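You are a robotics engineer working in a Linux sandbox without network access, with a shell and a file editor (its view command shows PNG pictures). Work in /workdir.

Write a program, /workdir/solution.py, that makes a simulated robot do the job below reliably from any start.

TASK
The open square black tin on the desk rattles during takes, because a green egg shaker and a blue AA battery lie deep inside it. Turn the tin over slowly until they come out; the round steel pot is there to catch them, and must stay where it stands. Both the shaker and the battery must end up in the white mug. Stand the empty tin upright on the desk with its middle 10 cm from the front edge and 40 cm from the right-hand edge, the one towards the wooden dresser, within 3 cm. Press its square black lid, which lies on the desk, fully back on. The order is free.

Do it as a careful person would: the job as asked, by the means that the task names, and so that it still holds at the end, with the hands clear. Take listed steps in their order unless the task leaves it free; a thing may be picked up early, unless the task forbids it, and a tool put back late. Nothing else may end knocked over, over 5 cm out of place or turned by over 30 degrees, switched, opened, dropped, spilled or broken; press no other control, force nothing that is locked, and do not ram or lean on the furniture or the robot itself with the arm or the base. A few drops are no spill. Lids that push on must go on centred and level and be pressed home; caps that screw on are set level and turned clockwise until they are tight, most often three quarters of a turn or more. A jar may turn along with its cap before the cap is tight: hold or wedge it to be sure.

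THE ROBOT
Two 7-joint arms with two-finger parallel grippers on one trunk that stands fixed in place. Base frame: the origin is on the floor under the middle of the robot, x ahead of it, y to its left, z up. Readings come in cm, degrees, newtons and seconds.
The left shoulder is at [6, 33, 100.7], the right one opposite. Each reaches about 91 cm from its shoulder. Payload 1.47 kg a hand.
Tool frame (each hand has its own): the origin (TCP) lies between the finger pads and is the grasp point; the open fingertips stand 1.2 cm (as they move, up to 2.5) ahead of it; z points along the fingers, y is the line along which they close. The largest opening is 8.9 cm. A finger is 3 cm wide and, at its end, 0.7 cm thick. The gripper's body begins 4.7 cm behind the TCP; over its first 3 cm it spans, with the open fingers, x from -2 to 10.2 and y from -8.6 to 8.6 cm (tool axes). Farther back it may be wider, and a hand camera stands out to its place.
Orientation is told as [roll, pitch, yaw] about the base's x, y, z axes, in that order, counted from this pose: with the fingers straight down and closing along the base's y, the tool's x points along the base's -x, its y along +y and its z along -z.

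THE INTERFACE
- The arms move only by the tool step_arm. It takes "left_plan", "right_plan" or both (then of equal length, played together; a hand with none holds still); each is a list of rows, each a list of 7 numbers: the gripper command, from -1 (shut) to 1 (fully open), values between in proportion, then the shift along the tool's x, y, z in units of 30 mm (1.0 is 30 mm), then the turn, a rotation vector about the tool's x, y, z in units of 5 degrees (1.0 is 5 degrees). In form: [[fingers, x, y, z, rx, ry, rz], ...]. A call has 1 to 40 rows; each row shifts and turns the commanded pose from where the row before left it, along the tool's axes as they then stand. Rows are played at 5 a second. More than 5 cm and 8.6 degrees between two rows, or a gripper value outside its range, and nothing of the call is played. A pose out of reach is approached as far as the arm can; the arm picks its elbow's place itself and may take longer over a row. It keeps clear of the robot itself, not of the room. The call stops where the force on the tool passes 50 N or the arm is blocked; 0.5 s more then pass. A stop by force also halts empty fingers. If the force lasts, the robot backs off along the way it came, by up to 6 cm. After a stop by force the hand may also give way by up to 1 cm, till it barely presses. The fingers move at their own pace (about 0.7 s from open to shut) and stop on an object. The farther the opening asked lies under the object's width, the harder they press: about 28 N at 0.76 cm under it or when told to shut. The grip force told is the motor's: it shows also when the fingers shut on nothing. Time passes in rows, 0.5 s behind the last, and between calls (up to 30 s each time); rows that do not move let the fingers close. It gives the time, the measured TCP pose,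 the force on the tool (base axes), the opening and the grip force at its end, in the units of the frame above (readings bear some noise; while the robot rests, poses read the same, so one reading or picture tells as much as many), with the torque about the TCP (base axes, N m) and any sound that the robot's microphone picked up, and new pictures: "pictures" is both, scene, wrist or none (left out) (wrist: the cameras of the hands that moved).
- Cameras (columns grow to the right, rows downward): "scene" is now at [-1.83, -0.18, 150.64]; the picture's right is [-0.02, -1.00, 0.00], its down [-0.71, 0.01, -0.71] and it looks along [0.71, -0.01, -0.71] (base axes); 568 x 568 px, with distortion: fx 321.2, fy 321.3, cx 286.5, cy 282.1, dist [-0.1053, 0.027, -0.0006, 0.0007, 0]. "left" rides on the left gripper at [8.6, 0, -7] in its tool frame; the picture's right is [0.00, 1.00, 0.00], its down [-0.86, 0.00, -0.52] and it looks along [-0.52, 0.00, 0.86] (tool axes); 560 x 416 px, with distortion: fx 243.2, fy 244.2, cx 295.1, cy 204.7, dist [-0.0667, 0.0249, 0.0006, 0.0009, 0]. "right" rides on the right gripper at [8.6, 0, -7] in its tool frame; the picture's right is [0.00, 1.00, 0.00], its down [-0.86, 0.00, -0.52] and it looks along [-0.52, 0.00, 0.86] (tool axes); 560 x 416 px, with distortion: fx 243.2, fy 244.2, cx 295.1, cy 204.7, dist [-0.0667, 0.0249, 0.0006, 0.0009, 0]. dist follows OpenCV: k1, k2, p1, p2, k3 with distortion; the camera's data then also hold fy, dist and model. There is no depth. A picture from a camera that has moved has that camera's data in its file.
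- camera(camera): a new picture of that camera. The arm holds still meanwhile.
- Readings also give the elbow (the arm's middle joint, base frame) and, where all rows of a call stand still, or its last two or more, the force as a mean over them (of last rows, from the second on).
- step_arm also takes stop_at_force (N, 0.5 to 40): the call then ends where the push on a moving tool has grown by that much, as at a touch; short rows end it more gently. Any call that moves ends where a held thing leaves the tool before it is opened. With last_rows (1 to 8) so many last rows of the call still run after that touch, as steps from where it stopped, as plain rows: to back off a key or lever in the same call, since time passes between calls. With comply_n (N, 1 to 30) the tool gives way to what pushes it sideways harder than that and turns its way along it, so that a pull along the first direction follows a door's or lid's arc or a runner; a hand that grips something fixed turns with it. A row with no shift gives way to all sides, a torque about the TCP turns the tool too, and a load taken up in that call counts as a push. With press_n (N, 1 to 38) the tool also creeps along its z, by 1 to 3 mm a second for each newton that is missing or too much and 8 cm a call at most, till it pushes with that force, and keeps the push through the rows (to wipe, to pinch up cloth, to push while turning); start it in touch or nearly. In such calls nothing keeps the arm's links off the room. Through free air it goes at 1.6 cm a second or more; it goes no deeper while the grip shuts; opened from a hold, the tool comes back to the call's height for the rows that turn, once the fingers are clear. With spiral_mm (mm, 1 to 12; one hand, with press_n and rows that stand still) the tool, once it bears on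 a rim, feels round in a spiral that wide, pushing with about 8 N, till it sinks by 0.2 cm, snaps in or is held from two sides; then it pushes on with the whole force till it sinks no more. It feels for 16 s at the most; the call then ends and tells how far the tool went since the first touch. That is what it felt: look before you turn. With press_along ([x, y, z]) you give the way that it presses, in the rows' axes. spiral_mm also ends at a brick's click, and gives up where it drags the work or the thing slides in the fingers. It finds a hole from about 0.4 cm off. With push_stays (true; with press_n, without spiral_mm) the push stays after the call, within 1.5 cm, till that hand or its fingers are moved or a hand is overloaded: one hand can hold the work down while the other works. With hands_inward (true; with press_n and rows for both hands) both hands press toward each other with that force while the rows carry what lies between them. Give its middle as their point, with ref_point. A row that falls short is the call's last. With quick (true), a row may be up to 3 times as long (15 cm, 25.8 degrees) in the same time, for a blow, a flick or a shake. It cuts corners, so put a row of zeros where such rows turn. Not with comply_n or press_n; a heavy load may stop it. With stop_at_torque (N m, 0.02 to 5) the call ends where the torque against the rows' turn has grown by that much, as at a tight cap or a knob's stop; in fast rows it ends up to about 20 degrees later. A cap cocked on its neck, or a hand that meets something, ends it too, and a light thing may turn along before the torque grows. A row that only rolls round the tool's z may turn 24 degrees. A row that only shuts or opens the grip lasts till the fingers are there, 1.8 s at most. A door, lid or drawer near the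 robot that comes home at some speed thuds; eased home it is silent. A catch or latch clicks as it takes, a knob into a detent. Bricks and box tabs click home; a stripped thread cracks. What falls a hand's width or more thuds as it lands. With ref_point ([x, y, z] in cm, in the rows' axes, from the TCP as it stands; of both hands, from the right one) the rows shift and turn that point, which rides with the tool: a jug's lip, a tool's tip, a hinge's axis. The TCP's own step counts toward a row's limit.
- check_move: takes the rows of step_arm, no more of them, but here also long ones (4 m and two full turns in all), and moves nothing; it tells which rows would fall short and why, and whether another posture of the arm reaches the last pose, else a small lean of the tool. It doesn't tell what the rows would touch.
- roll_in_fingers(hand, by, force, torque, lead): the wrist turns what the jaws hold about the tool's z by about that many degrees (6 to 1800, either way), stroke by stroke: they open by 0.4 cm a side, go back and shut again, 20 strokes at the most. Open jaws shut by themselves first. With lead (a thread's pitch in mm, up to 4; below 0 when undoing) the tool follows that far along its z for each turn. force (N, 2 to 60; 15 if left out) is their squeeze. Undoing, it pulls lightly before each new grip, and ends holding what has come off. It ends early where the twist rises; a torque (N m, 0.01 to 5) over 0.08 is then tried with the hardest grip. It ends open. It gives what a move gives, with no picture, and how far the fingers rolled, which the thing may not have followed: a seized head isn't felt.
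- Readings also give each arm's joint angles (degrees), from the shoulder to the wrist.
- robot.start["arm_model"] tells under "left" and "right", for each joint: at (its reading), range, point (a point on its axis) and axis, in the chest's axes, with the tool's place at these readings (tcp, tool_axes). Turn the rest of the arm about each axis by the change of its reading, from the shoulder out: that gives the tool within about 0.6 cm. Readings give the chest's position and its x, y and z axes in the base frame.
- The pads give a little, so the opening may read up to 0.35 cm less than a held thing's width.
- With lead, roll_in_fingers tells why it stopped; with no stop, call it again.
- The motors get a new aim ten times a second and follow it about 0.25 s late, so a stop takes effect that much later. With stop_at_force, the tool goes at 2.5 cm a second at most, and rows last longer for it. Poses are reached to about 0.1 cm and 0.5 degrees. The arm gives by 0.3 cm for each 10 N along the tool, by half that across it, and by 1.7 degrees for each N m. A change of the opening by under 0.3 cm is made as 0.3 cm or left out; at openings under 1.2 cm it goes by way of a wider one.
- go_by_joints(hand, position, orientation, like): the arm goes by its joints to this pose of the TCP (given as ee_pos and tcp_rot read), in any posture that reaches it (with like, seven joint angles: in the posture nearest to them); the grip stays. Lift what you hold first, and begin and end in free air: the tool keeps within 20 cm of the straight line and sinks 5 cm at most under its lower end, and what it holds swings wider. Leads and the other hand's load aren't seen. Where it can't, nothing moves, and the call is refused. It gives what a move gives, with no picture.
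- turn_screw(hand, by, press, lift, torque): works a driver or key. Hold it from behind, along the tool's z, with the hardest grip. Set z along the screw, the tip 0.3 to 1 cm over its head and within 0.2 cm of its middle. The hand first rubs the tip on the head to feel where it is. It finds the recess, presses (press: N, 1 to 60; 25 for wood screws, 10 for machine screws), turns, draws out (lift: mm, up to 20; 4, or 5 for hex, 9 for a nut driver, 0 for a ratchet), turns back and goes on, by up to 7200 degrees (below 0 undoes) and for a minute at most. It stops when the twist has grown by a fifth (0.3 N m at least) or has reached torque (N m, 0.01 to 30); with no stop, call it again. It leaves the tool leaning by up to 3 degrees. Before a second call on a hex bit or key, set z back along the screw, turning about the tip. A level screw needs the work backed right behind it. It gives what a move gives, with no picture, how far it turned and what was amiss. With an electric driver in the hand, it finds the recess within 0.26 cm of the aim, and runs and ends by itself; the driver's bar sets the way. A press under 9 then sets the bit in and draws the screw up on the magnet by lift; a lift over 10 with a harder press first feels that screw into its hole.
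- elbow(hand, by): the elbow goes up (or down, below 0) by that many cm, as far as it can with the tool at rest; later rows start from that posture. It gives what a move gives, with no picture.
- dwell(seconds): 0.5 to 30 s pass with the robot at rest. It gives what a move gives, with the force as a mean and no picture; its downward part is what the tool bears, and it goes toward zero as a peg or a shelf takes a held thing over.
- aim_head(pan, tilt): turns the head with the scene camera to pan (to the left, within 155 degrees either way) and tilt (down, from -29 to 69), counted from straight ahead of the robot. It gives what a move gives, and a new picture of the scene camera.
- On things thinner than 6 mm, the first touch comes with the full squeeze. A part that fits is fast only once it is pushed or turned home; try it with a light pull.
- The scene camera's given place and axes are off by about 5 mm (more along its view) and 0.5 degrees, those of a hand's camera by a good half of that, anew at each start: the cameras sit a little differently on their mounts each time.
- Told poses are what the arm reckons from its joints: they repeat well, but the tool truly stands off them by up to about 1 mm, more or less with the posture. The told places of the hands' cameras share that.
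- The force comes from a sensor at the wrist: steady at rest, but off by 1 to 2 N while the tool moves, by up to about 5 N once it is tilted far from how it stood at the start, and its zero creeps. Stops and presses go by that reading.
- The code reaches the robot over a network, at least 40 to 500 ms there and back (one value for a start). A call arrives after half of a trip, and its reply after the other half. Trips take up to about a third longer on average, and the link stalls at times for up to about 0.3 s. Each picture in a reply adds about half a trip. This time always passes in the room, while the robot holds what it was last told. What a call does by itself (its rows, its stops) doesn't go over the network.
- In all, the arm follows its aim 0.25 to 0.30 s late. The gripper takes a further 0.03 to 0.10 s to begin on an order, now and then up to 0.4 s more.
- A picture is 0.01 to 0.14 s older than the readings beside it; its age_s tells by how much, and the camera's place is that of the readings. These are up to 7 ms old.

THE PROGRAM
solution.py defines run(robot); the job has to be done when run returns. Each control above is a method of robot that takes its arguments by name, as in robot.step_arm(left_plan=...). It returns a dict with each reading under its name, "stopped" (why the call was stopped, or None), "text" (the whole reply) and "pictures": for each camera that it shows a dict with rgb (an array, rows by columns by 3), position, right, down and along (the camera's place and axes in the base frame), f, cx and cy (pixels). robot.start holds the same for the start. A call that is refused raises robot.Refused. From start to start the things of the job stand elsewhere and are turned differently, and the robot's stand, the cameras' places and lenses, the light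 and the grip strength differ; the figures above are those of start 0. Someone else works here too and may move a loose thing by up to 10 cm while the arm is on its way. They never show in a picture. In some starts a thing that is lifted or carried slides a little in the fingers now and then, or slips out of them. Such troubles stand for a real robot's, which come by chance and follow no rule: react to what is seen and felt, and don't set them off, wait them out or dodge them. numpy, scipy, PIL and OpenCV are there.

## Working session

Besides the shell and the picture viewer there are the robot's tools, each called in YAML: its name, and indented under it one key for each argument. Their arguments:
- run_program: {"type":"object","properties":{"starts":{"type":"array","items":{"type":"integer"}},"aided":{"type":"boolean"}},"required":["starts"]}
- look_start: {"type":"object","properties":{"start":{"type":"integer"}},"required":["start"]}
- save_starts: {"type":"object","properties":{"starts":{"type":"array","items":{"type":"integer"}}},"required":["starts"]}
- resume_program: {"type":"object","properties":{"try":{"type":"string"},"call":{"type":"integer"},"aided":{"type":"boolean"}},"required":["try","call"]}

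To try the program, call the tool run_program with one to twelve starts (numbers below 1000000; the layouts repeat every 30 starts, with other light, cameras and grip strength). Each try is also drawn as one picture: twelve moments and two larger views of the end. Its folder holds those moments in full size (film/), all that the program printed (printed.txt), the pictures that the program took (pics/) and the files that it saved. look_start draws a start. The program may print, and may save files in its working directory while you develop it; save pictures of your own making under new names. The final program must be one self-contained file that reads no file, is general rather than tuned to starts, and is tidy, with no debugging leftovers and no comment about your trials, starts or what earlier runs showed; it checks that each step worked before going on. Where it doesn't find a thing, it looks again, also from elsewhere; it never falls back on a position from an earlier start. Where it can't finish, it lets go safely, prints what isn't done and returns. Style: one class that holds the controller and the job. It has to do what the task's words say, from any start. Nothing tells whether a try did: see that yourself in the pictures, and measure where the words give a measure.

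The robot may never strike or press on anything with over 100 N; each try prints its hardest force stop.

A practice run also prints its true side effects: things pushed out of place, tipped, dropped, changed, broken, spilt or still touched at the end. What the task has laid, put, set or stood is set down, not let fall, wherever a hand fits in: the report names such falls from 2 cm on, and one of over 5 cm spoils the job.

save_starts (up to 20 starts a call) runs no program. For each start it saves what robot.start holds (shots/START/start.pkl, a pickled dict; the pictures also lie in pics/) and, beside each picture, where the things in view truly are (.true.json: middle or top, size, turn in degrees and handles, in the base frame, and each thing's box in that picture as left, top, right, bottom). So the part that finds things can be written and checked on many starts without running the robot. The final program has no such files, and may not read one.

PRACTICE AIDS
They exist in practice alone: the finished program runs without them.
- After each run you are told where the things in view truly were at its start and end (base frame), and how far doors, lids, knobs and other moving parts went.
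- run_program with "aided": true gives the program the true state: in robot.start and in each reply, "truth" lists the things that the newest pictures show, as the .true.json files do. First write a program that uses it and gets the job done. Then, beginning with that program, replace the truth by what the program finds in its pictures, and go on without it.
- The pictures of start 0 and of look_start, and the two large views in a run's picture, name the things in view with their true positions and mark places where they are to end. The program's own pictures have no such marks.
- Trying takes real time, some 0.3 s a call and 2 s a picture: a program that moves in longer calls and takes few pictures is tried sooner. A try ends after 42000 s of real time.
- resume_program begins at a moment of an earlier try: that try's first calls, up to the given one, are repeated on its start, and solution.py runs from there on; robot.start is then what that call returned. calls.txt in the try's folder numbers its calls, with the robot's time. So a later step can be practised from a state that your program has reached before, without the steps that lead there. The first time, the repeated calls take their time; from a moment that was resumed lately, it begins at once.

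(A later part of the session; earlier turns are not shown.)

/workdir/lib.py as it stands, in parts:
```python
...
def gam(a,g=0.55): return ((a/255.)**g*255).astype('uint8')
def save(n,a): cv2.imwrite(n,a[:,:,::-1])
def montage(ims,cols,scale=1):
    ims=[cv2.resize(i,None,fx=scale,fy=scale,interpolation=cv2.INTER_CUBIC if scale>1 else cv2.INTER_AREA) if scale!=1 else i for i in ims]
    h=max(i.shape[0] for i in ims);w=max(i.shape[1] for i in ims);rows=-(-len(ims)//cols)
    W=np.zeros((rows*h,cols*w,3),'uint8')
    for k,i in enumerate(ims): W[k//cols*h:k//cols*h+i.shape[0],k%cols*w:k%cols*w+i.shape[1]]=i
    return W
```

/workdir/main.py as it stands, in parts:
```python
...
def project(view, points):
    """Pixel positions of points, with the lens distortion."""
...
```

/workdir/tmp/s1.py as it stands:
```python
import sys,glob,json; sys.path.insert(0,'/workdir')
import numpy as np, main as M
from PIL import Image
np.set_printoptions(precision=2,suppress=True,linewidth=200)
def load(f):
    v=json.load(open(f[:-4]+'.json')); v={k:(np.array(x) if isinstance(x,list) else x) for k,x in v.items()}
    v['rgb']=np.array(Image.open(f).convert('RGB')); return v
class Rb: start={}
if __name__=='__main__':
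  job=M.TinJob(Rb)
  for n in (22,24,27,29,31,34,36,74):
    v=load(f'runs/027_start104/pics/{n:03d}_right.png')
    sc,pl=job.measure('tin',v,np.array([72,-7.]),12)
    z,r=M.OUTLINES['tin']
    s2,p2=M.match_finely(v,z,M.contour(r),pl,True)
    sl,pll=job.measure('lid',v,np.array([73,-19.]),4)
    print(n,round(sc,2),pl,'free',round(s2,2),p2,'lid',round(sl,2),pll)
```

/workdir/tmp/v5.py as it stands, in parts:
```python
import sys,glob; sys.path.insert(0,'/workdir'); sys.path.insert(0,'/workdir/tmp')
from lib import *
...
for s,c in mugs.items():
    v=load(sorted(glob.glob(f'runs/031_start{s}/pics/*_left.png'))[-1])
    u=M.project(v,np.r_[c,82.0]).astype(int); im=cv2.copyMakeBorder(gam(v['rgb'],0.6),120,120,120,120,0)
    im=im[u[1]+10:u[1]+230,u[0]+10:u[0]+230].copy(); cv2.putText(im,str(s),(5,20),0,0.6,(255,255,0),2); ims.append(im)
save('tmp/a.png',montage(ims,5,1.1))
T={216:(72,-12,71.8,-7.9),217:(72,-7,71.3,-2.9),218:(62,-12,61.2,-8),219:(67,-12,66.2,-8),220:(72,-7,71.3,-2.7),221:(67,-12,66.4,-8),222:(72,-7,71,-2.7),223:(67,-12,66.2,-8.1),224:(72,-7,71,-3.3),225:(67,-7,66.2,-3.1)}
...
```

```bash
cd /workdir && wc solution.py && cat solution.py | head -420
```

```text
 1039  6648 53516 solution.py
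"""Pour a tin out into a pot, move its contents to a mug, then place and close the tin.

Lengths are in cm, angles in degrees and forces in N, all in the robot's base frame.
"""
import itertools

import cv2
import numpy as np
from scipy import ndimage, optimize
from scipy.spatial.transform import Rotation

DESK = 76.0
TIN_TOP, TIN_WIDTH = DESK + 11.3, 7.4
LID_TOP, LID_WIDTH = DESK + 1.8, 8.2
CLOSED_TOP = TIN_TOP + 0.3
POT_TOP, POT_FLOOR, POT_INSIDE = DESK + 7.6, DESK + 0.35, 5.9
MUG_TOP = DESK + 9.5
RADIUS = {'shaker': 2.15, 'battery': 0.71}
# Opening, most and least depth of the fingertips past the middle, and how askew the fingers may close.
GRASPS = {'shaker': (5.0, 0.8, 0.3, 18), 'battery': (2.0, 0.5, 0.1, 0)}
SQUARE_GRIPS = {'tin': (TIN_WIDTH, TIN_TOP - 1.3), 'lid': (LID_WIDTH, LID_TOP + 0.12),
                'closed tin': (LID_WIDTH, CLOSED_TOP - 0.4)}
LEAST_MARGIN = 0.05
ENDS = {'shaker': (0.0, 1.1), 'battery': (-1.8, 1.8)}
GOAL_FROM_FRONT, GOAL_FROM_RIGHT = 10.0, 40.0

# Height of each thing's top outline, and its contours as (half length, half width, corner radius).
OUTLINES = {
    'pot': (POT_TOP, [(6.18, 6.18, 6.18)]),
    'mug': (MUG_TOP, [(3.87, 3.87, 3.87)]),
    'tin': (TIN_TOP, [(3.63, 3.63, 1.45)]),
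    'lid': (LID_TOP, [(3.75, 3.75, 1.5), (3.25, 3.25, 1.05)]),
    'closed tin': (CLOSED_TOP, [(3.75, 3.75, 1.5), (3.25, 3.25, 1.05)]),
}
FOOT = {'pot': 6.2, 'mug': 3.9, 'tin': 3.7, 'lid': 3.8, 'closed tin': 3.8}
SURE = {'pot': 0.5, 'mug': 0.5, 'tin': 0.55, 'lid': 0.41, 'closed tin': 0.33}
BATTERY_SURE = 0.36

OPEN = 8.9
SHOULDER = {'left': np.array([6.0, 33.0, 100.7]), 'right': np.array([6.0, -33.0, 100.7])}
CAMERA = np.array([8.6, 0.0, -7.0])
UP = np.array([0.0, 0.0, 1.0])
TRAVEL = TIN_TOP + 6.5
SWAP_PLACE = np.array([54.0, -12.0, 100.0])
POURING_POSTURE = [10, -10, 22, 144, -129, 42, 148]
REACHING_POSTURE = [70, 0, -42, 117, 0, 52, 28]


def turn(axis, degrees):
    if isinstance(axis, str):
        axis = np.eye(3)['xyz'.index(axis)]
    axis = np.asarray(axis, float)
    return Rotation.from_rotvec(axis / np.linalg.norm(axis) * np.radians(degrees)).as_matrix()


def fingers_down(yaw, forward=0.0):
    """Tool axes with the fingers down; at yaw 180 the camera is on the far side and `forward` raises it."""
    return turn('z', yaw) @ turn('y', forward) @ np.diag([-1.0, 1.0, -1.0])


def wrap(angle, period):
    return (angle + period / 2) % period - period / 2


def heading(degrees):
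    return np.array([np.cos(np.radians(degrees)), np.sin(np.radians(degrees))])


def bearing(vector):
    return np.degrees(np.arctan2(vector[1], vector[0]))


def spin(points, degrees):
    c, s = heading(degrees)
    return points @ np.array([[c, s], [-s, c]])


def project(view, points):
    """Pixel positions of points, with the lens distortion."""
    d = np.asarray(points, float) - view['position']
    depth = np.maximum(d @ view['along'], 1e-3)
    x, y = d @ view['right'] / depth, d @ view['down'] / depth
    k1, k2, p1, p2, k3 = view['dist']
    r = np.minimum(x * x + y * y, 4.0)
    s = 1 + r * (k1 + r * (k2 + r * k3))
    u = x * s + 2 * p1 * x * y + p2 * (r + 2 * x * x)
    v = y * s + p1 * (r + 2 * y * y) + 2 * p2 * x * y
    return np.stack([view['f'] * u + view['cx'], view['fy'] * v + view['cy']], -1)


def flatten(view, z, centre, half, cell):
    """The picture as it falls on a level plane: colours, where it is seen, and each cell's x, y."""
    ticks = [c + cell * np.arange(-round(h / cell), round(h / cell) + 1)
             for c, h in zip(centre, np.broadcast_to(half, 2))]
    grid = np.stack(np.meshgrid(*ticks, indexing='ij'), -1)
    uv = project(view, np.dstack([grid, np.full(grid.shape[:2], z)])).astype(np.float32)
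    seen = ((uv > 2) & (uv < np.array(view['rgb'].shape[1::-1]) - 3)).all(-1)
    image = cv2.remap(view['rgb'].astype(np.float32), uv[..., 0], uv[..., 1], cv2.INTER_CUBIC,
                      borderMode=cv2.BORDER_REPLICATE)
    return np.maximum(image, 0), seen, grid


def edge_field(image, seen, spread):
    """Edge directions as doubled angles, of length near 1 wherever an edge stands out of the grain."""
    a, b = np.gradient(cv2.GaussianBlur(np.sqrt(image + 8), (0, 0), 0.9), axis=(0, 1))
    power = (a * a + b * b).sum(-1)
    grain = 3 * np.median(power[seen]) + 1e-6 if seen.any() else 1.0
    field = np.dstack([(a * a - b * b).sum(-1), (2 * a * b).sum(-1)]) * (seen / (power + grain))[..., None]
    return cv2.GaussianBlur(field.astype(np.float32), (0, 0), spread)


def contour(rings, count=96):
    """Evenly spaced points of rounded rectangles, and the angles of their normals."""
    t = np.linspace(0, 2 * np.pi, 721) + 1e-4
    way = np.stack([np.cos(t), np.sin(t)], -1)
    points, normals = [], []
    for a, b, r in rings:
        ring = np.sign(way) * [a - r, b - r] + r * way
        run = np.r_[0, np.cumsum(np.linalg.norm(np.diff(ring, axis=0), axis=1))]
        at = (np.arange(count) + 0.5) / count * run[-1]
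        points.append(np.stack([np.interp(at, run, ring[:, k]) for k in (0, 1)], -1))
        normals.append(np.interp(at, run, t))
    return np.concatenate(points), np.concatenate(normals)


def match_everywhere(field, shape, yaws, cell):
    """How well the shape lies on the edges, for each yaw and cell."""
    points, normals = shape
    half = int(np.linalg.norm(points, axis=1).max() / cell) + 2
    scores = []
    for yaw in yaws:
        cells = tuple(np.rint(spin(points, yaw) / cell).astype(int).T + half)
        score = 0
        for k, part in enumerate((np.cos, np.sin)):
            kernel = np.zeros((2 * half + 1,) * 2, np.float32)
            np.add.at(kernel, cells, part(2 * (normals + np.radians(yaw))) / len(normals))
            score = score + cv2.filter2D(field[..., k].copy(), -1, kernel, borderType=cv2.BORDER_CONSTANT)
        scores.append(score)
    return np.array(scores)


def match_finely(view, z, shape, place, free_size=False):
    """Refine (x, y, yaw), and if asked the size, of a shape on a level plane; gives score and those four."""
    points, normals = shape
    cell = 0.06
    image, seen, grid = flatten(view, z, place[:2], np.linalg.norm(points, axis=1).max() + 2, cell)
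    best = np.r_[place[:3], 1.0]

    def misfit(p):
        at = ((spin(points, p[2]) * (p[3] if free_size else 1) + p[:2] - grid[0, 0]) / cell).T
        angle = 2 * (normals + np.radians(p[2]))
        return -np.mean(sum(ndimage.map_coordinates(field[..., k], at, order=1) * part(angle)
                            for k, part in enumerate((np.cos, np.sin))))

    for spread in (4.0, 1.8):
        field = edge_field(image, seen, spread)
        simplex = best + np.r_[np.zeros((1, 4)), np.diag([0.15, 0.15, 2, 0.02])]
        best = optimize.minimize(misfit, best, method='Nelder-Mead',
                                 options=dict(initial_simplex=simplex, xatol=0.004, fatol=1e-4)).x
    return -misfit(best), best


def cylinder_match(view, field, middles, axes, half_length=2.48, radius=0.7):
    """How well the outlines of cylinders lie on a picture's edges."""
    sight = middles - view['position']
    side = np.cross(axes, sight)
    length = np.linalg.norm(side, axis=1, keepdims=True) + 1e-9
    side /= length
    lengthwise = length[:, 0] / np.linalg.norm(sight, axis=1)
    outward = np.cross(side, axes) * np.where((axes * sight).sum(1, keepdims=True) < 0, 1, -1)
    marks = [(middles + t * axes + k * radius * side, axes, lengthwise)
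             for t in np.linspace(-2.2, 2.2, 8) for k in (-1, 1)]
    for end, (c, s) in itertools.product((-1, 1), map(heading, (-40, 0, 40))):
        marks.append((middles + end * half_length * axes + radius * (s * side + c * end * outward),
                      c * side - s * end * outward, np.full(len(axes), 0.8)))
    points, tangents, weights = map(np.array, zip(*marks))
    at = project(view, points)
    du, dv = np.moveaxis(project(view, points + 0.05 * tangents) - at, -1, 0)
    angle = 2 * np.arctan2(-dv, du)
    agree = sum(ndimage.map_coordinates(field[..., k], [at[..., 1], at[..., 0]], order=1) * part(angle)
                for k, part in enumerate((np.cos, np.sin)))
    return (agree * weights).sum(0) / (weights.sum(0) + 1)


def finger_tip(gap):
    """How far the fingertips stand ahead of the TCP at this opening."""
    return float(np.interp(gap, [0, 3, 4.3, 6, 7.4, 8.9], [2.48, 2.5, 2.38, 2.15, 1.8, 1.25]))


def hand_points(gap):
    """Points on the outside of the gripper and its camera, in the tool frame."""
    def link(ys, zs):
        return [np.interp(gap, [0, 1.4, 3, 4.3, 6, 7.4, 8.9], v) for v in (ys, zs)]

    pad, tip = gap / 2, finger_tip(gap)
    knuckle = tip - 4.55
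    linkage = [(pad + 1.7, knuckle + 0.4),
               link([3.1, 4.0, 4.7, 5.35, 6.1, 6.9, 7.7], [-3.05, -3.0, -3.15, -3.4, -3.7, -4.15, -4.75]),
               link([5.0, 5.6, 6.3, 6.95, 7.5, 8.1, 8.6], [-3.45, -3.7, -3.95, -4.35, -4.85, -5.5, -6.3]),
               link([5.2, 5.88, 6.6, 7.15, 7.75, 8.2, 8.65], [-3.85, -4.15, -4.55, -4.9, -5.4, -6.0, -6.7]),
               link([5.0, 5.35, 5.45, 5.5, 5.5, 5.5, 5.5], [-5.0, -5.3, -6.0, -6.8, -7.4, -8.0, -8.4])]
    profiles = [([(pad, tip), (pad + 0.7, tip), (pad + 0.7, tip - 3.9)], 1.5),
                ([(pad + 1.35, tip - 0.9), (pad + 1.35, knuckle + 0.6)], 1.1),
                ([(pad + 1.5, knuckle + 0.55), (pad + 1.85, knuckle)], 1.5),
                (linkage, 0.65)]
    points = []
    for corners, half in profiles:
        for a, b in zip(corners, corners[1:]):
            for y, z in np.linspace(a, b, int(np.hypot(*np.subtract(a, b)) / 0.35) + 2):
                points += [(i * half, j * y, z) for i in (-1, 1) for j in (-1, 1)]
    t = np.linspace(0, 2 * np.pi, 20, endpoint=False)
    box = [np.sign(v) * np.sqrt(np.abs(v)) for v in (np.cos(t), np.sin(t))]
    for z, x, y in ((-4.5, 1.8, 4.2), (-5, 2.2, 4.9), (-5.6, 2.35, 5.25), (-7, 2.5, 5.2), (-9, 2.7, 5.15),
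                    (-11, 3.0, 5.0), (-14, 3.2, 4.6)):
        points += list(zip(x * box[0], y * box[1], z + 0 * t))
    mounts = [(5, -9), (5.8, -8), (6.6, -7), (7.4, -6.2), (8.2, -5.5), (9, -4.7), (10.2, -7),
              (-5.5, -7.5), (-4.4, -7.5), (-3.3, -7.5), (-5.5, -11.8)]
    return np.array(points + [(x, y, z) for x, z in mounts for y in (-1.7, 0, 1.7)])


class TinJob:
    """The right hand works the tin and its lid; the left hand takes the things from the pot to the mug.

    A step that finds something amiss raises RuntimeError, and is tried again with the hands cleared.
    """

    def __init__(self, robot):
        self.robot = robot
        self.state = robot.start
        self.opening = {hand: OPEN for hand in SHOULDER}
        self.camera_error = {hand: np.zeros(6) for hand in SHOULDER}
        self.at = {}  # x, y and yaw of each thing, as last seen
        self.front = 0.0
        self.goal = self.gripped = None
        self.room_in_mug, self.blue_in_mug = np.zeros(2), 0.0
        self.snapped = self.poured_again = False
        self.margin = LEAST_MARGIN
        self.last_roll = np.zeros(2)

    # ---- moving ----

    def pose(self, hand):
        axes = Rotation.from_euler('xyz', self.state[hand + '_tcp_rot'], degrees=True).as_matrix()
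        return np.array(self.state[hand + '_ee_pos'], float), axes @ fingers_down(0)

    def gap(self, hand):
        return self.state[hand + '_finger_gap']

    def off_by(self, hand, p, R):
        here, axes = self.pose(hand)
        return np.linalg.norm(here - p), np.degrees(Rotation.from_matrix(axes.T @ R).magnitude())

    def rows(self, hand, way, step, swing):
        """Rows through the poses, each of at most `step` cm and `swing` degrees."""
        p, R = self.pose(hand)
        fingers = self.opening[hand] / OPEN * 2 - 1
        rows = []
        for target, axes in way:
            shift, spin_by = np.asarray(target) - p, Rotation.from_matrix(R.T @ axes).as_rotvec()
            count = int(max(np.linalg.norm(shift) / step, np.degrees(np.linalg.norm(spin_by)) / swing)) + 1
            for _ in range(count):
                rows.append([float(v) for v in (fingers, *(R.T @ shift / count / 3),
                                                *(np.degrees(spin_by) / count / 5))])
                R = R @ Rotation.from_rotvec(spin_by / count).as_matrix()
            p = p + shift
        return rows

    def play(self, hand, way, step=3.0, swing=7.0, **options):
        """Send the hand through the poses; gives the reason if it was stopped."""
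        rows = self.rows(hand, way, step, swing)
        for first in range(0, len(rows), 40):
            self.state = self.robot.step_arm(**{hand + '_plan': rows[first:first + 40]}, **options)
            self.snapped |= any(line.startswith('heard') and 'snap' in line for line in self.state['text'].split('\n'))
            if self.state['stopped']:
                break
        return self.state['stopped']

    def move(self, hand, *way, within=0.5, **pace):
        """A move through free air, repeated until the hand is there."""
        for attempt in range(4):
            stopped = self.play(hand, way[-1:] if attempt else way, **pace)
            if stopped:
                raise RuntimeError(f'the {hand} hand was stopped: {stopped}')
            distance, angle = self.off_by(hand, *way[-1])
            if distance < within and angle < 4 * within:
                return
            if distance > 4 or angle > 12:
                break
        if distance > max(within, 0.5) or angle > 4 * max(within, 0.5):
            raise RuntimeError(f'the {hand} hand did not reach {np.round(way[-1][0], 1)}')

    def feel(self, hand, p, R, force, step=0.3):
        """Move gently; tells whether something was touched on the way."""
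        return bool(self.play(hand, [(p, R)], step=step, stop_at_force=force))

    def shift(self, hand, by, **pace):
        p, R = self.pose(hand)
        self.move(hand, (p + by, R), **pace)

    def grip(self, hand, opening):
        self.opening[hand] = opening
        self.state = self.robot.step_arm(**{hand + '_plan': [[opening / OPEN * 2 - 1] + [0] * 6]})
        return self.gap(hand)

    @staticmethod
    def spare_reach(hand, p, R):
        """How much farther the arm could stretch at this pose."""
        to_wrist = p - 24.7 * R[:, 2] - SHOULDER[hand]
        along = to_wrist @ R[:, 2]
        return 64.9 - np.hypot(along, np.linalg.norm(to_wrist - along * R[:, 2]) - 7.6)

    def leaned(self, hand, point, R, standoff=(0, 0, 0), spare=1):
        """A pose that has the point at `standoff` in the tool's axes, leaning only as far as the reach needs."""
        away = np.cross(point - SHOULDER[hand], UP)
        for lean in range(0, 45, 3):
            axes = turn(away, lean) @ R
            if self.spare_reach(hand, point - axes @ standoff, axes) > spare:
                break
        return point - axes @ standoff, axes

    def facing(self, hand, point, yaw, standoff=(0, 0, 0)):
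        return self.leaned(hand, point, fingers_down(yaw), standoff, 3)

    def travel(self, hand, p, R, height=TRAVEL, **pace):
        """Up to a safe height, across while turning the way that the wrist allows, and down."""
        here, axes = self.pose(hand)
        middle = 172 if hand == 'left' else -172
        first, last = [wrap(bearing(a[:, 1]) - 90 - middle, 360) for a in (axes, R)]
        start, end = np.r_[here[:2], max(here[2], height)], np.r_[p[:2], max(p[2], height)]
        way = [self.leaned(hand, start, axes)]
        if abs(last - first) > 100:
            for part in (1 / 3, 2 / 3):
                way.append(self.facing(hand, start + part * (end - start), middle + first + part * (last - first)))
        self.move(hand, *way, self.leaned(hand, end, R), (p, R), **pace)
        # The left elbow is kept high, and the right one inward, away from the guitar.
        _, extension, swivel, *_ = self.state[hand + '_joint angles']
        if abs(swivel) > 45 if hand == 'left' else extension > 25 and -32 < swivel < -8:
            self.state = self.robot.elbow(hand=hand, by=10 if hand == 'left' else -2.5)
            self.move(hand, (p, R), **pace)

    def change_posture(self, p, R, like):
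        angles = Rotation.from_matrix(R @ fingers_down(0)).as_euler('xyz', degrees=True)
        self.state = self.robot.go_by_joints(hand='right', position=[float(v) for v in p],
                                             orientation=[float(v) for v in angles], like=like)
        self.move('right', (p, R))

    def park(self, hand):
        y = 40 if hand == 'left' else -15 if self.goal is None else self.goal[1] - 12
        self.travel(hand, np.array([46.0, y, 104.0]), fingers_down(180))

    # ---- seeing ----

    def look(self, hand):
        view = dict(self.robot.camera(camera=hand)['pictures'][hand])
        view.update(tool=self.pose(hand)[1], calibrated=self.camera_error[hand].any())
        return self.corrected(view, self.camera_error[hand])

    @staticmethod
    def corrected(view, error):
        """The view with its camera shifted (cm) and turned (degrees) in the tool's axes."""
        twist = Rotation.from_rotvec(view['tool'] @ np.radians(error[3:])).as_matrix()
        axes = {name: twist @ view[name] for name in ('right', 'down', 'along')}
        return {**view, **axes, 'position': view['position'] + view['tool'] @ error[:3]}

    def search(self, name, views, centre, half):
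        """The best place for a thing in these views, clear of the other things."""
        z, rings = OUTLINES[name]
        yaws = [0] if name in ('pot', 'mug') else np.arange(-45, 45, 4)
        cell = 0.08 if name in ('lid', 'closed tin') else 0.2
        total = 0
        for view in views:
            image, seen, grid = flatten(view, z, centre, np.add(half, FOOT[name] + 1), cell)
            scores = match_everywhere(edge_field(image, seen, 0.8 if cell > 0.1 else 1.4), contour(rings), yaws, cell)
            total = total + (ndimage.maximum_filter(scores, (1, 5, 5)) + scores / 4 if len(views) > 1 else scores)
        total[:, grid[..., 0] < self.front] = 0
        for other, place in self.at.items():
            if other != name:
                total[:, np.linalg.norm(grid - place[:2], axis=-1) < FOOT[name] + FOOT[other] - 1] = 0
        k, i, j = np.unravel_index(total.argmax(), total.shape)
        return np.r_[grid[i, j], yaws[k]]

    def measure(self, name, view, centre, half):
        """How well a thing's outline fits in this view, and its place."""
        z, rings = OUTLINES[name]
        guess = self.search(name, [view], centre, half)
        score, place = match_finely(view, z, contour(rings), guess, free_size=not view['calibrated'])
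        place = np.r_[place[:2], 0 if name in ('pot', 'mug') else wrap(place[2], 90)]
        return score, place

    def confirm(self, name, hand):
        """Check from where the hand is that a thing is still in its place."""
        score, place = self.measure(name, self.look(hand), self.at[name][:2], 3)
        if score < 0.55 * SURE[name] or np.linalg.norm(place[:2] - self.at[name][:2]) > 1.2:
            raise RuntimeError(f'the {name} is no longer where it was')
        return place

    def survey(self):
        """Find the pot roughly, the mug on its left and the tin on its right; gives the right hand's view."""
        R = fingers_down(180, 31)
        self.travel('left', np.array([54.0, 24.0, 108.0]), R)
        self.travel('right', np.array([42.0, -10.0, 112.0]), fingers_down(180))
        self.change_posture(SWAP_PLACE + 8 * UP, R, REACHING_POSTURE)
        self.at = {}
        left, right = self.look('left'), self.look('right')
        self.at['pot'] = self.search('pot', [left, right], (64, 5), (12, 42))
        self.at['mug'] = self.search('mug', [left], (64, self.at['pot'][1] + 25), (12, 20))
        self.at['tin'] = self.search('tin', [right], (64, self.at['pot'][1] - 22), (12, 17))
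        return right

    def find(self, name, hand, yaw=180):
        """Look at a thing from close above; look around if it is not where it was last seen."""
        z = OUTLINES[name][0]
        distance = max(TRAVEL + 1 - z, 8)
        aside = 0 if name == 'lid' else 6 if hand == 'right' and self.opening[hand] == 0 else 4
        last = self.at[name][:2]
        along_desk = (-20, -6, 8) if hand == 'right' else (42, 28, 14, 0)
        outlooks = [last, last, last + [-3, 7], last + [5, -5]] + [np.array([64.0, y]) for y in along_desk]
        for k, spot in enumerate(outlooks):
            half, higher, seen_before = 12, 6 if k else 0, False
            for _ in range(3):
```

```bash
cd /workdir && cat > tmp/v6.py <<'EOF'
import sys,glob; sys.path.insert(0,'/workdir'); sys.path.insert(0,'/workdir/tmp')
from lib import *
from s1 import load
import main as M
mugs={217:(66.6,28.0),218:(59,27.1),219:(59.1,25.5),220:(68.9,32.3),221:(61.3,42.8),223:(63,36.1),225:(59.2,42.4)}
ims=[]
for s,c in mugs.items():
    fs=sorted(glob.glob(f'runs/031_start{s}/pics/*_left.png'))
    vs=[(f,load(f)) for f in fs[6:]]
    # views most directly above the mug, in time order
    near=[(f,v) for f,v in vs if np.linalg.norm(np.array(v['position'][:2])-c)<7]
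    print(s,[(f.split('/')[-1][:3],round(float(np.linalg.norm(np.array(v['position'][:2])-c)),1)) for f,v in near])
    near=near[-3:]
    while len(near)<3: near.insert(0,near[0])
    for f,v in near:
        u=M.project(v,np.r_[c,82.0]).astype(int); im=cv2.copyMakeBorder(gam(v['rgb'],0.6),120,120,120,120,0)
        im=im[u[1]+20:u[1]+220,u[0]+20:u[0]+220].copy(); cv2.putText(im,f"{s} {f.split('/')[-1][:3]}",(5,20),0,0.6,(255,255,0),2); ims.append(im)
save('tmp/a.png',montage(ims,6,1.1))
EOF
python tmp/v6.py
```

```text
217 [('121', 4.4), ('133', 4.8), ('136', 1.2), ('138', 1.2), ('140', 0.7), ('188', 4.7)]
218 [('105', 4.6), ('117', 4.7), ('120', 1.1), ('122', 0.9), ('124', 1.0), ('187', 4.6)]
219 [('107', 4.7), ('119', 4.9), ('122', 0.8), ('124', 1.1), ('126', 0.9), ('159', 4.6)]
220 [('090', 4.8), ('103', 4.8), ('106', 1.1), ('108', 1.0), ('110', 0.9), ('127', 4.5)]
221 [('056', 4.0), ('089', 4.6), ('101', 4.8), ('104', 1.2), ('106', 1.0), ('108', 0.9), ('172', 4.7)]
223 [('056', 6.0), ('107', 4.2), ('119', 4.5), ('122', 1.0), ('124', 1.1), ('126', 1.0), ('143', 4.4)]
225 [('056', 5.1), ('106', 4.5), ('118', 4.7), ('120', 1.1), ('122', 1.0), ('124', 1.0), ('141', 4.6)]
```

View /workdir/tmp/a.png

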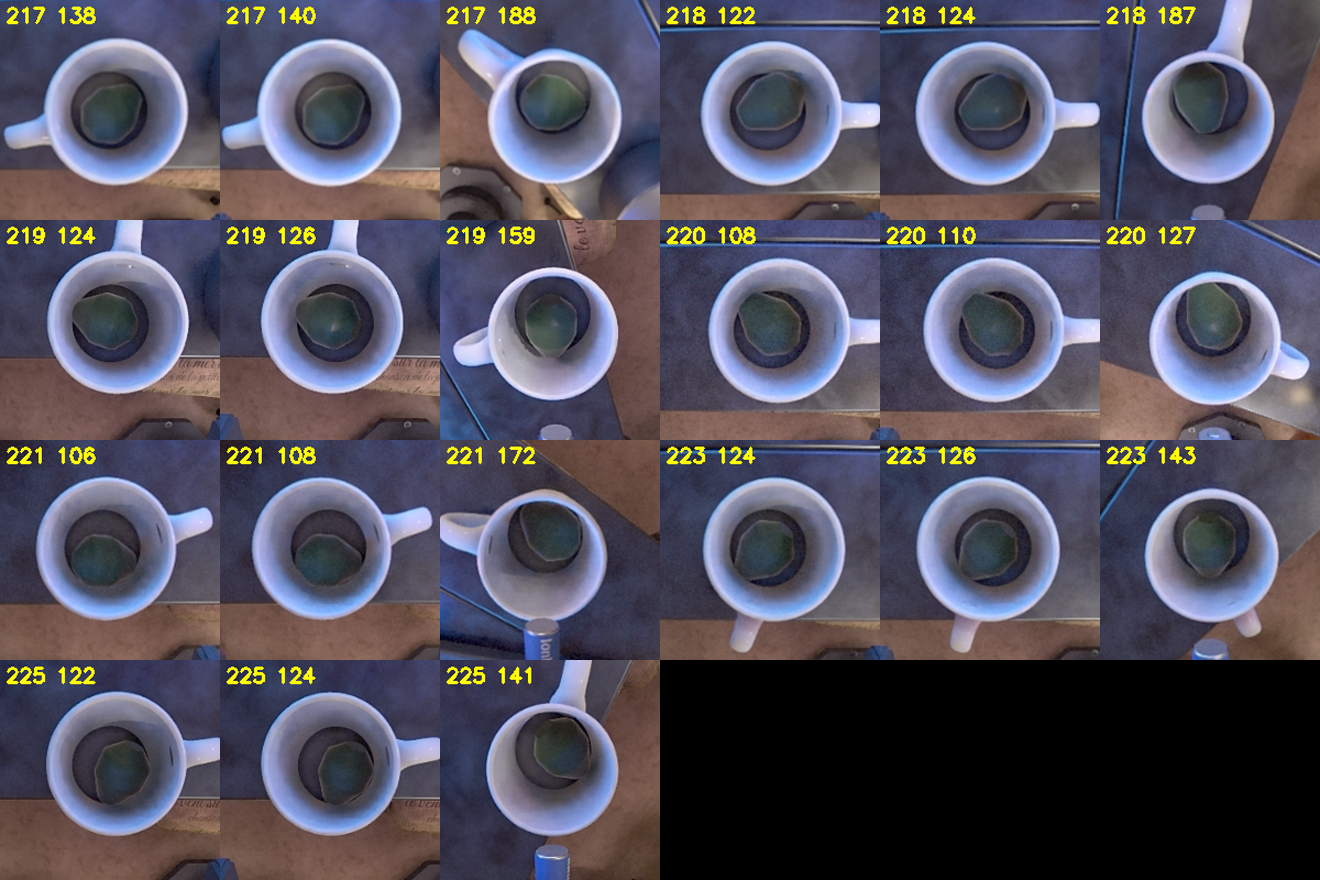

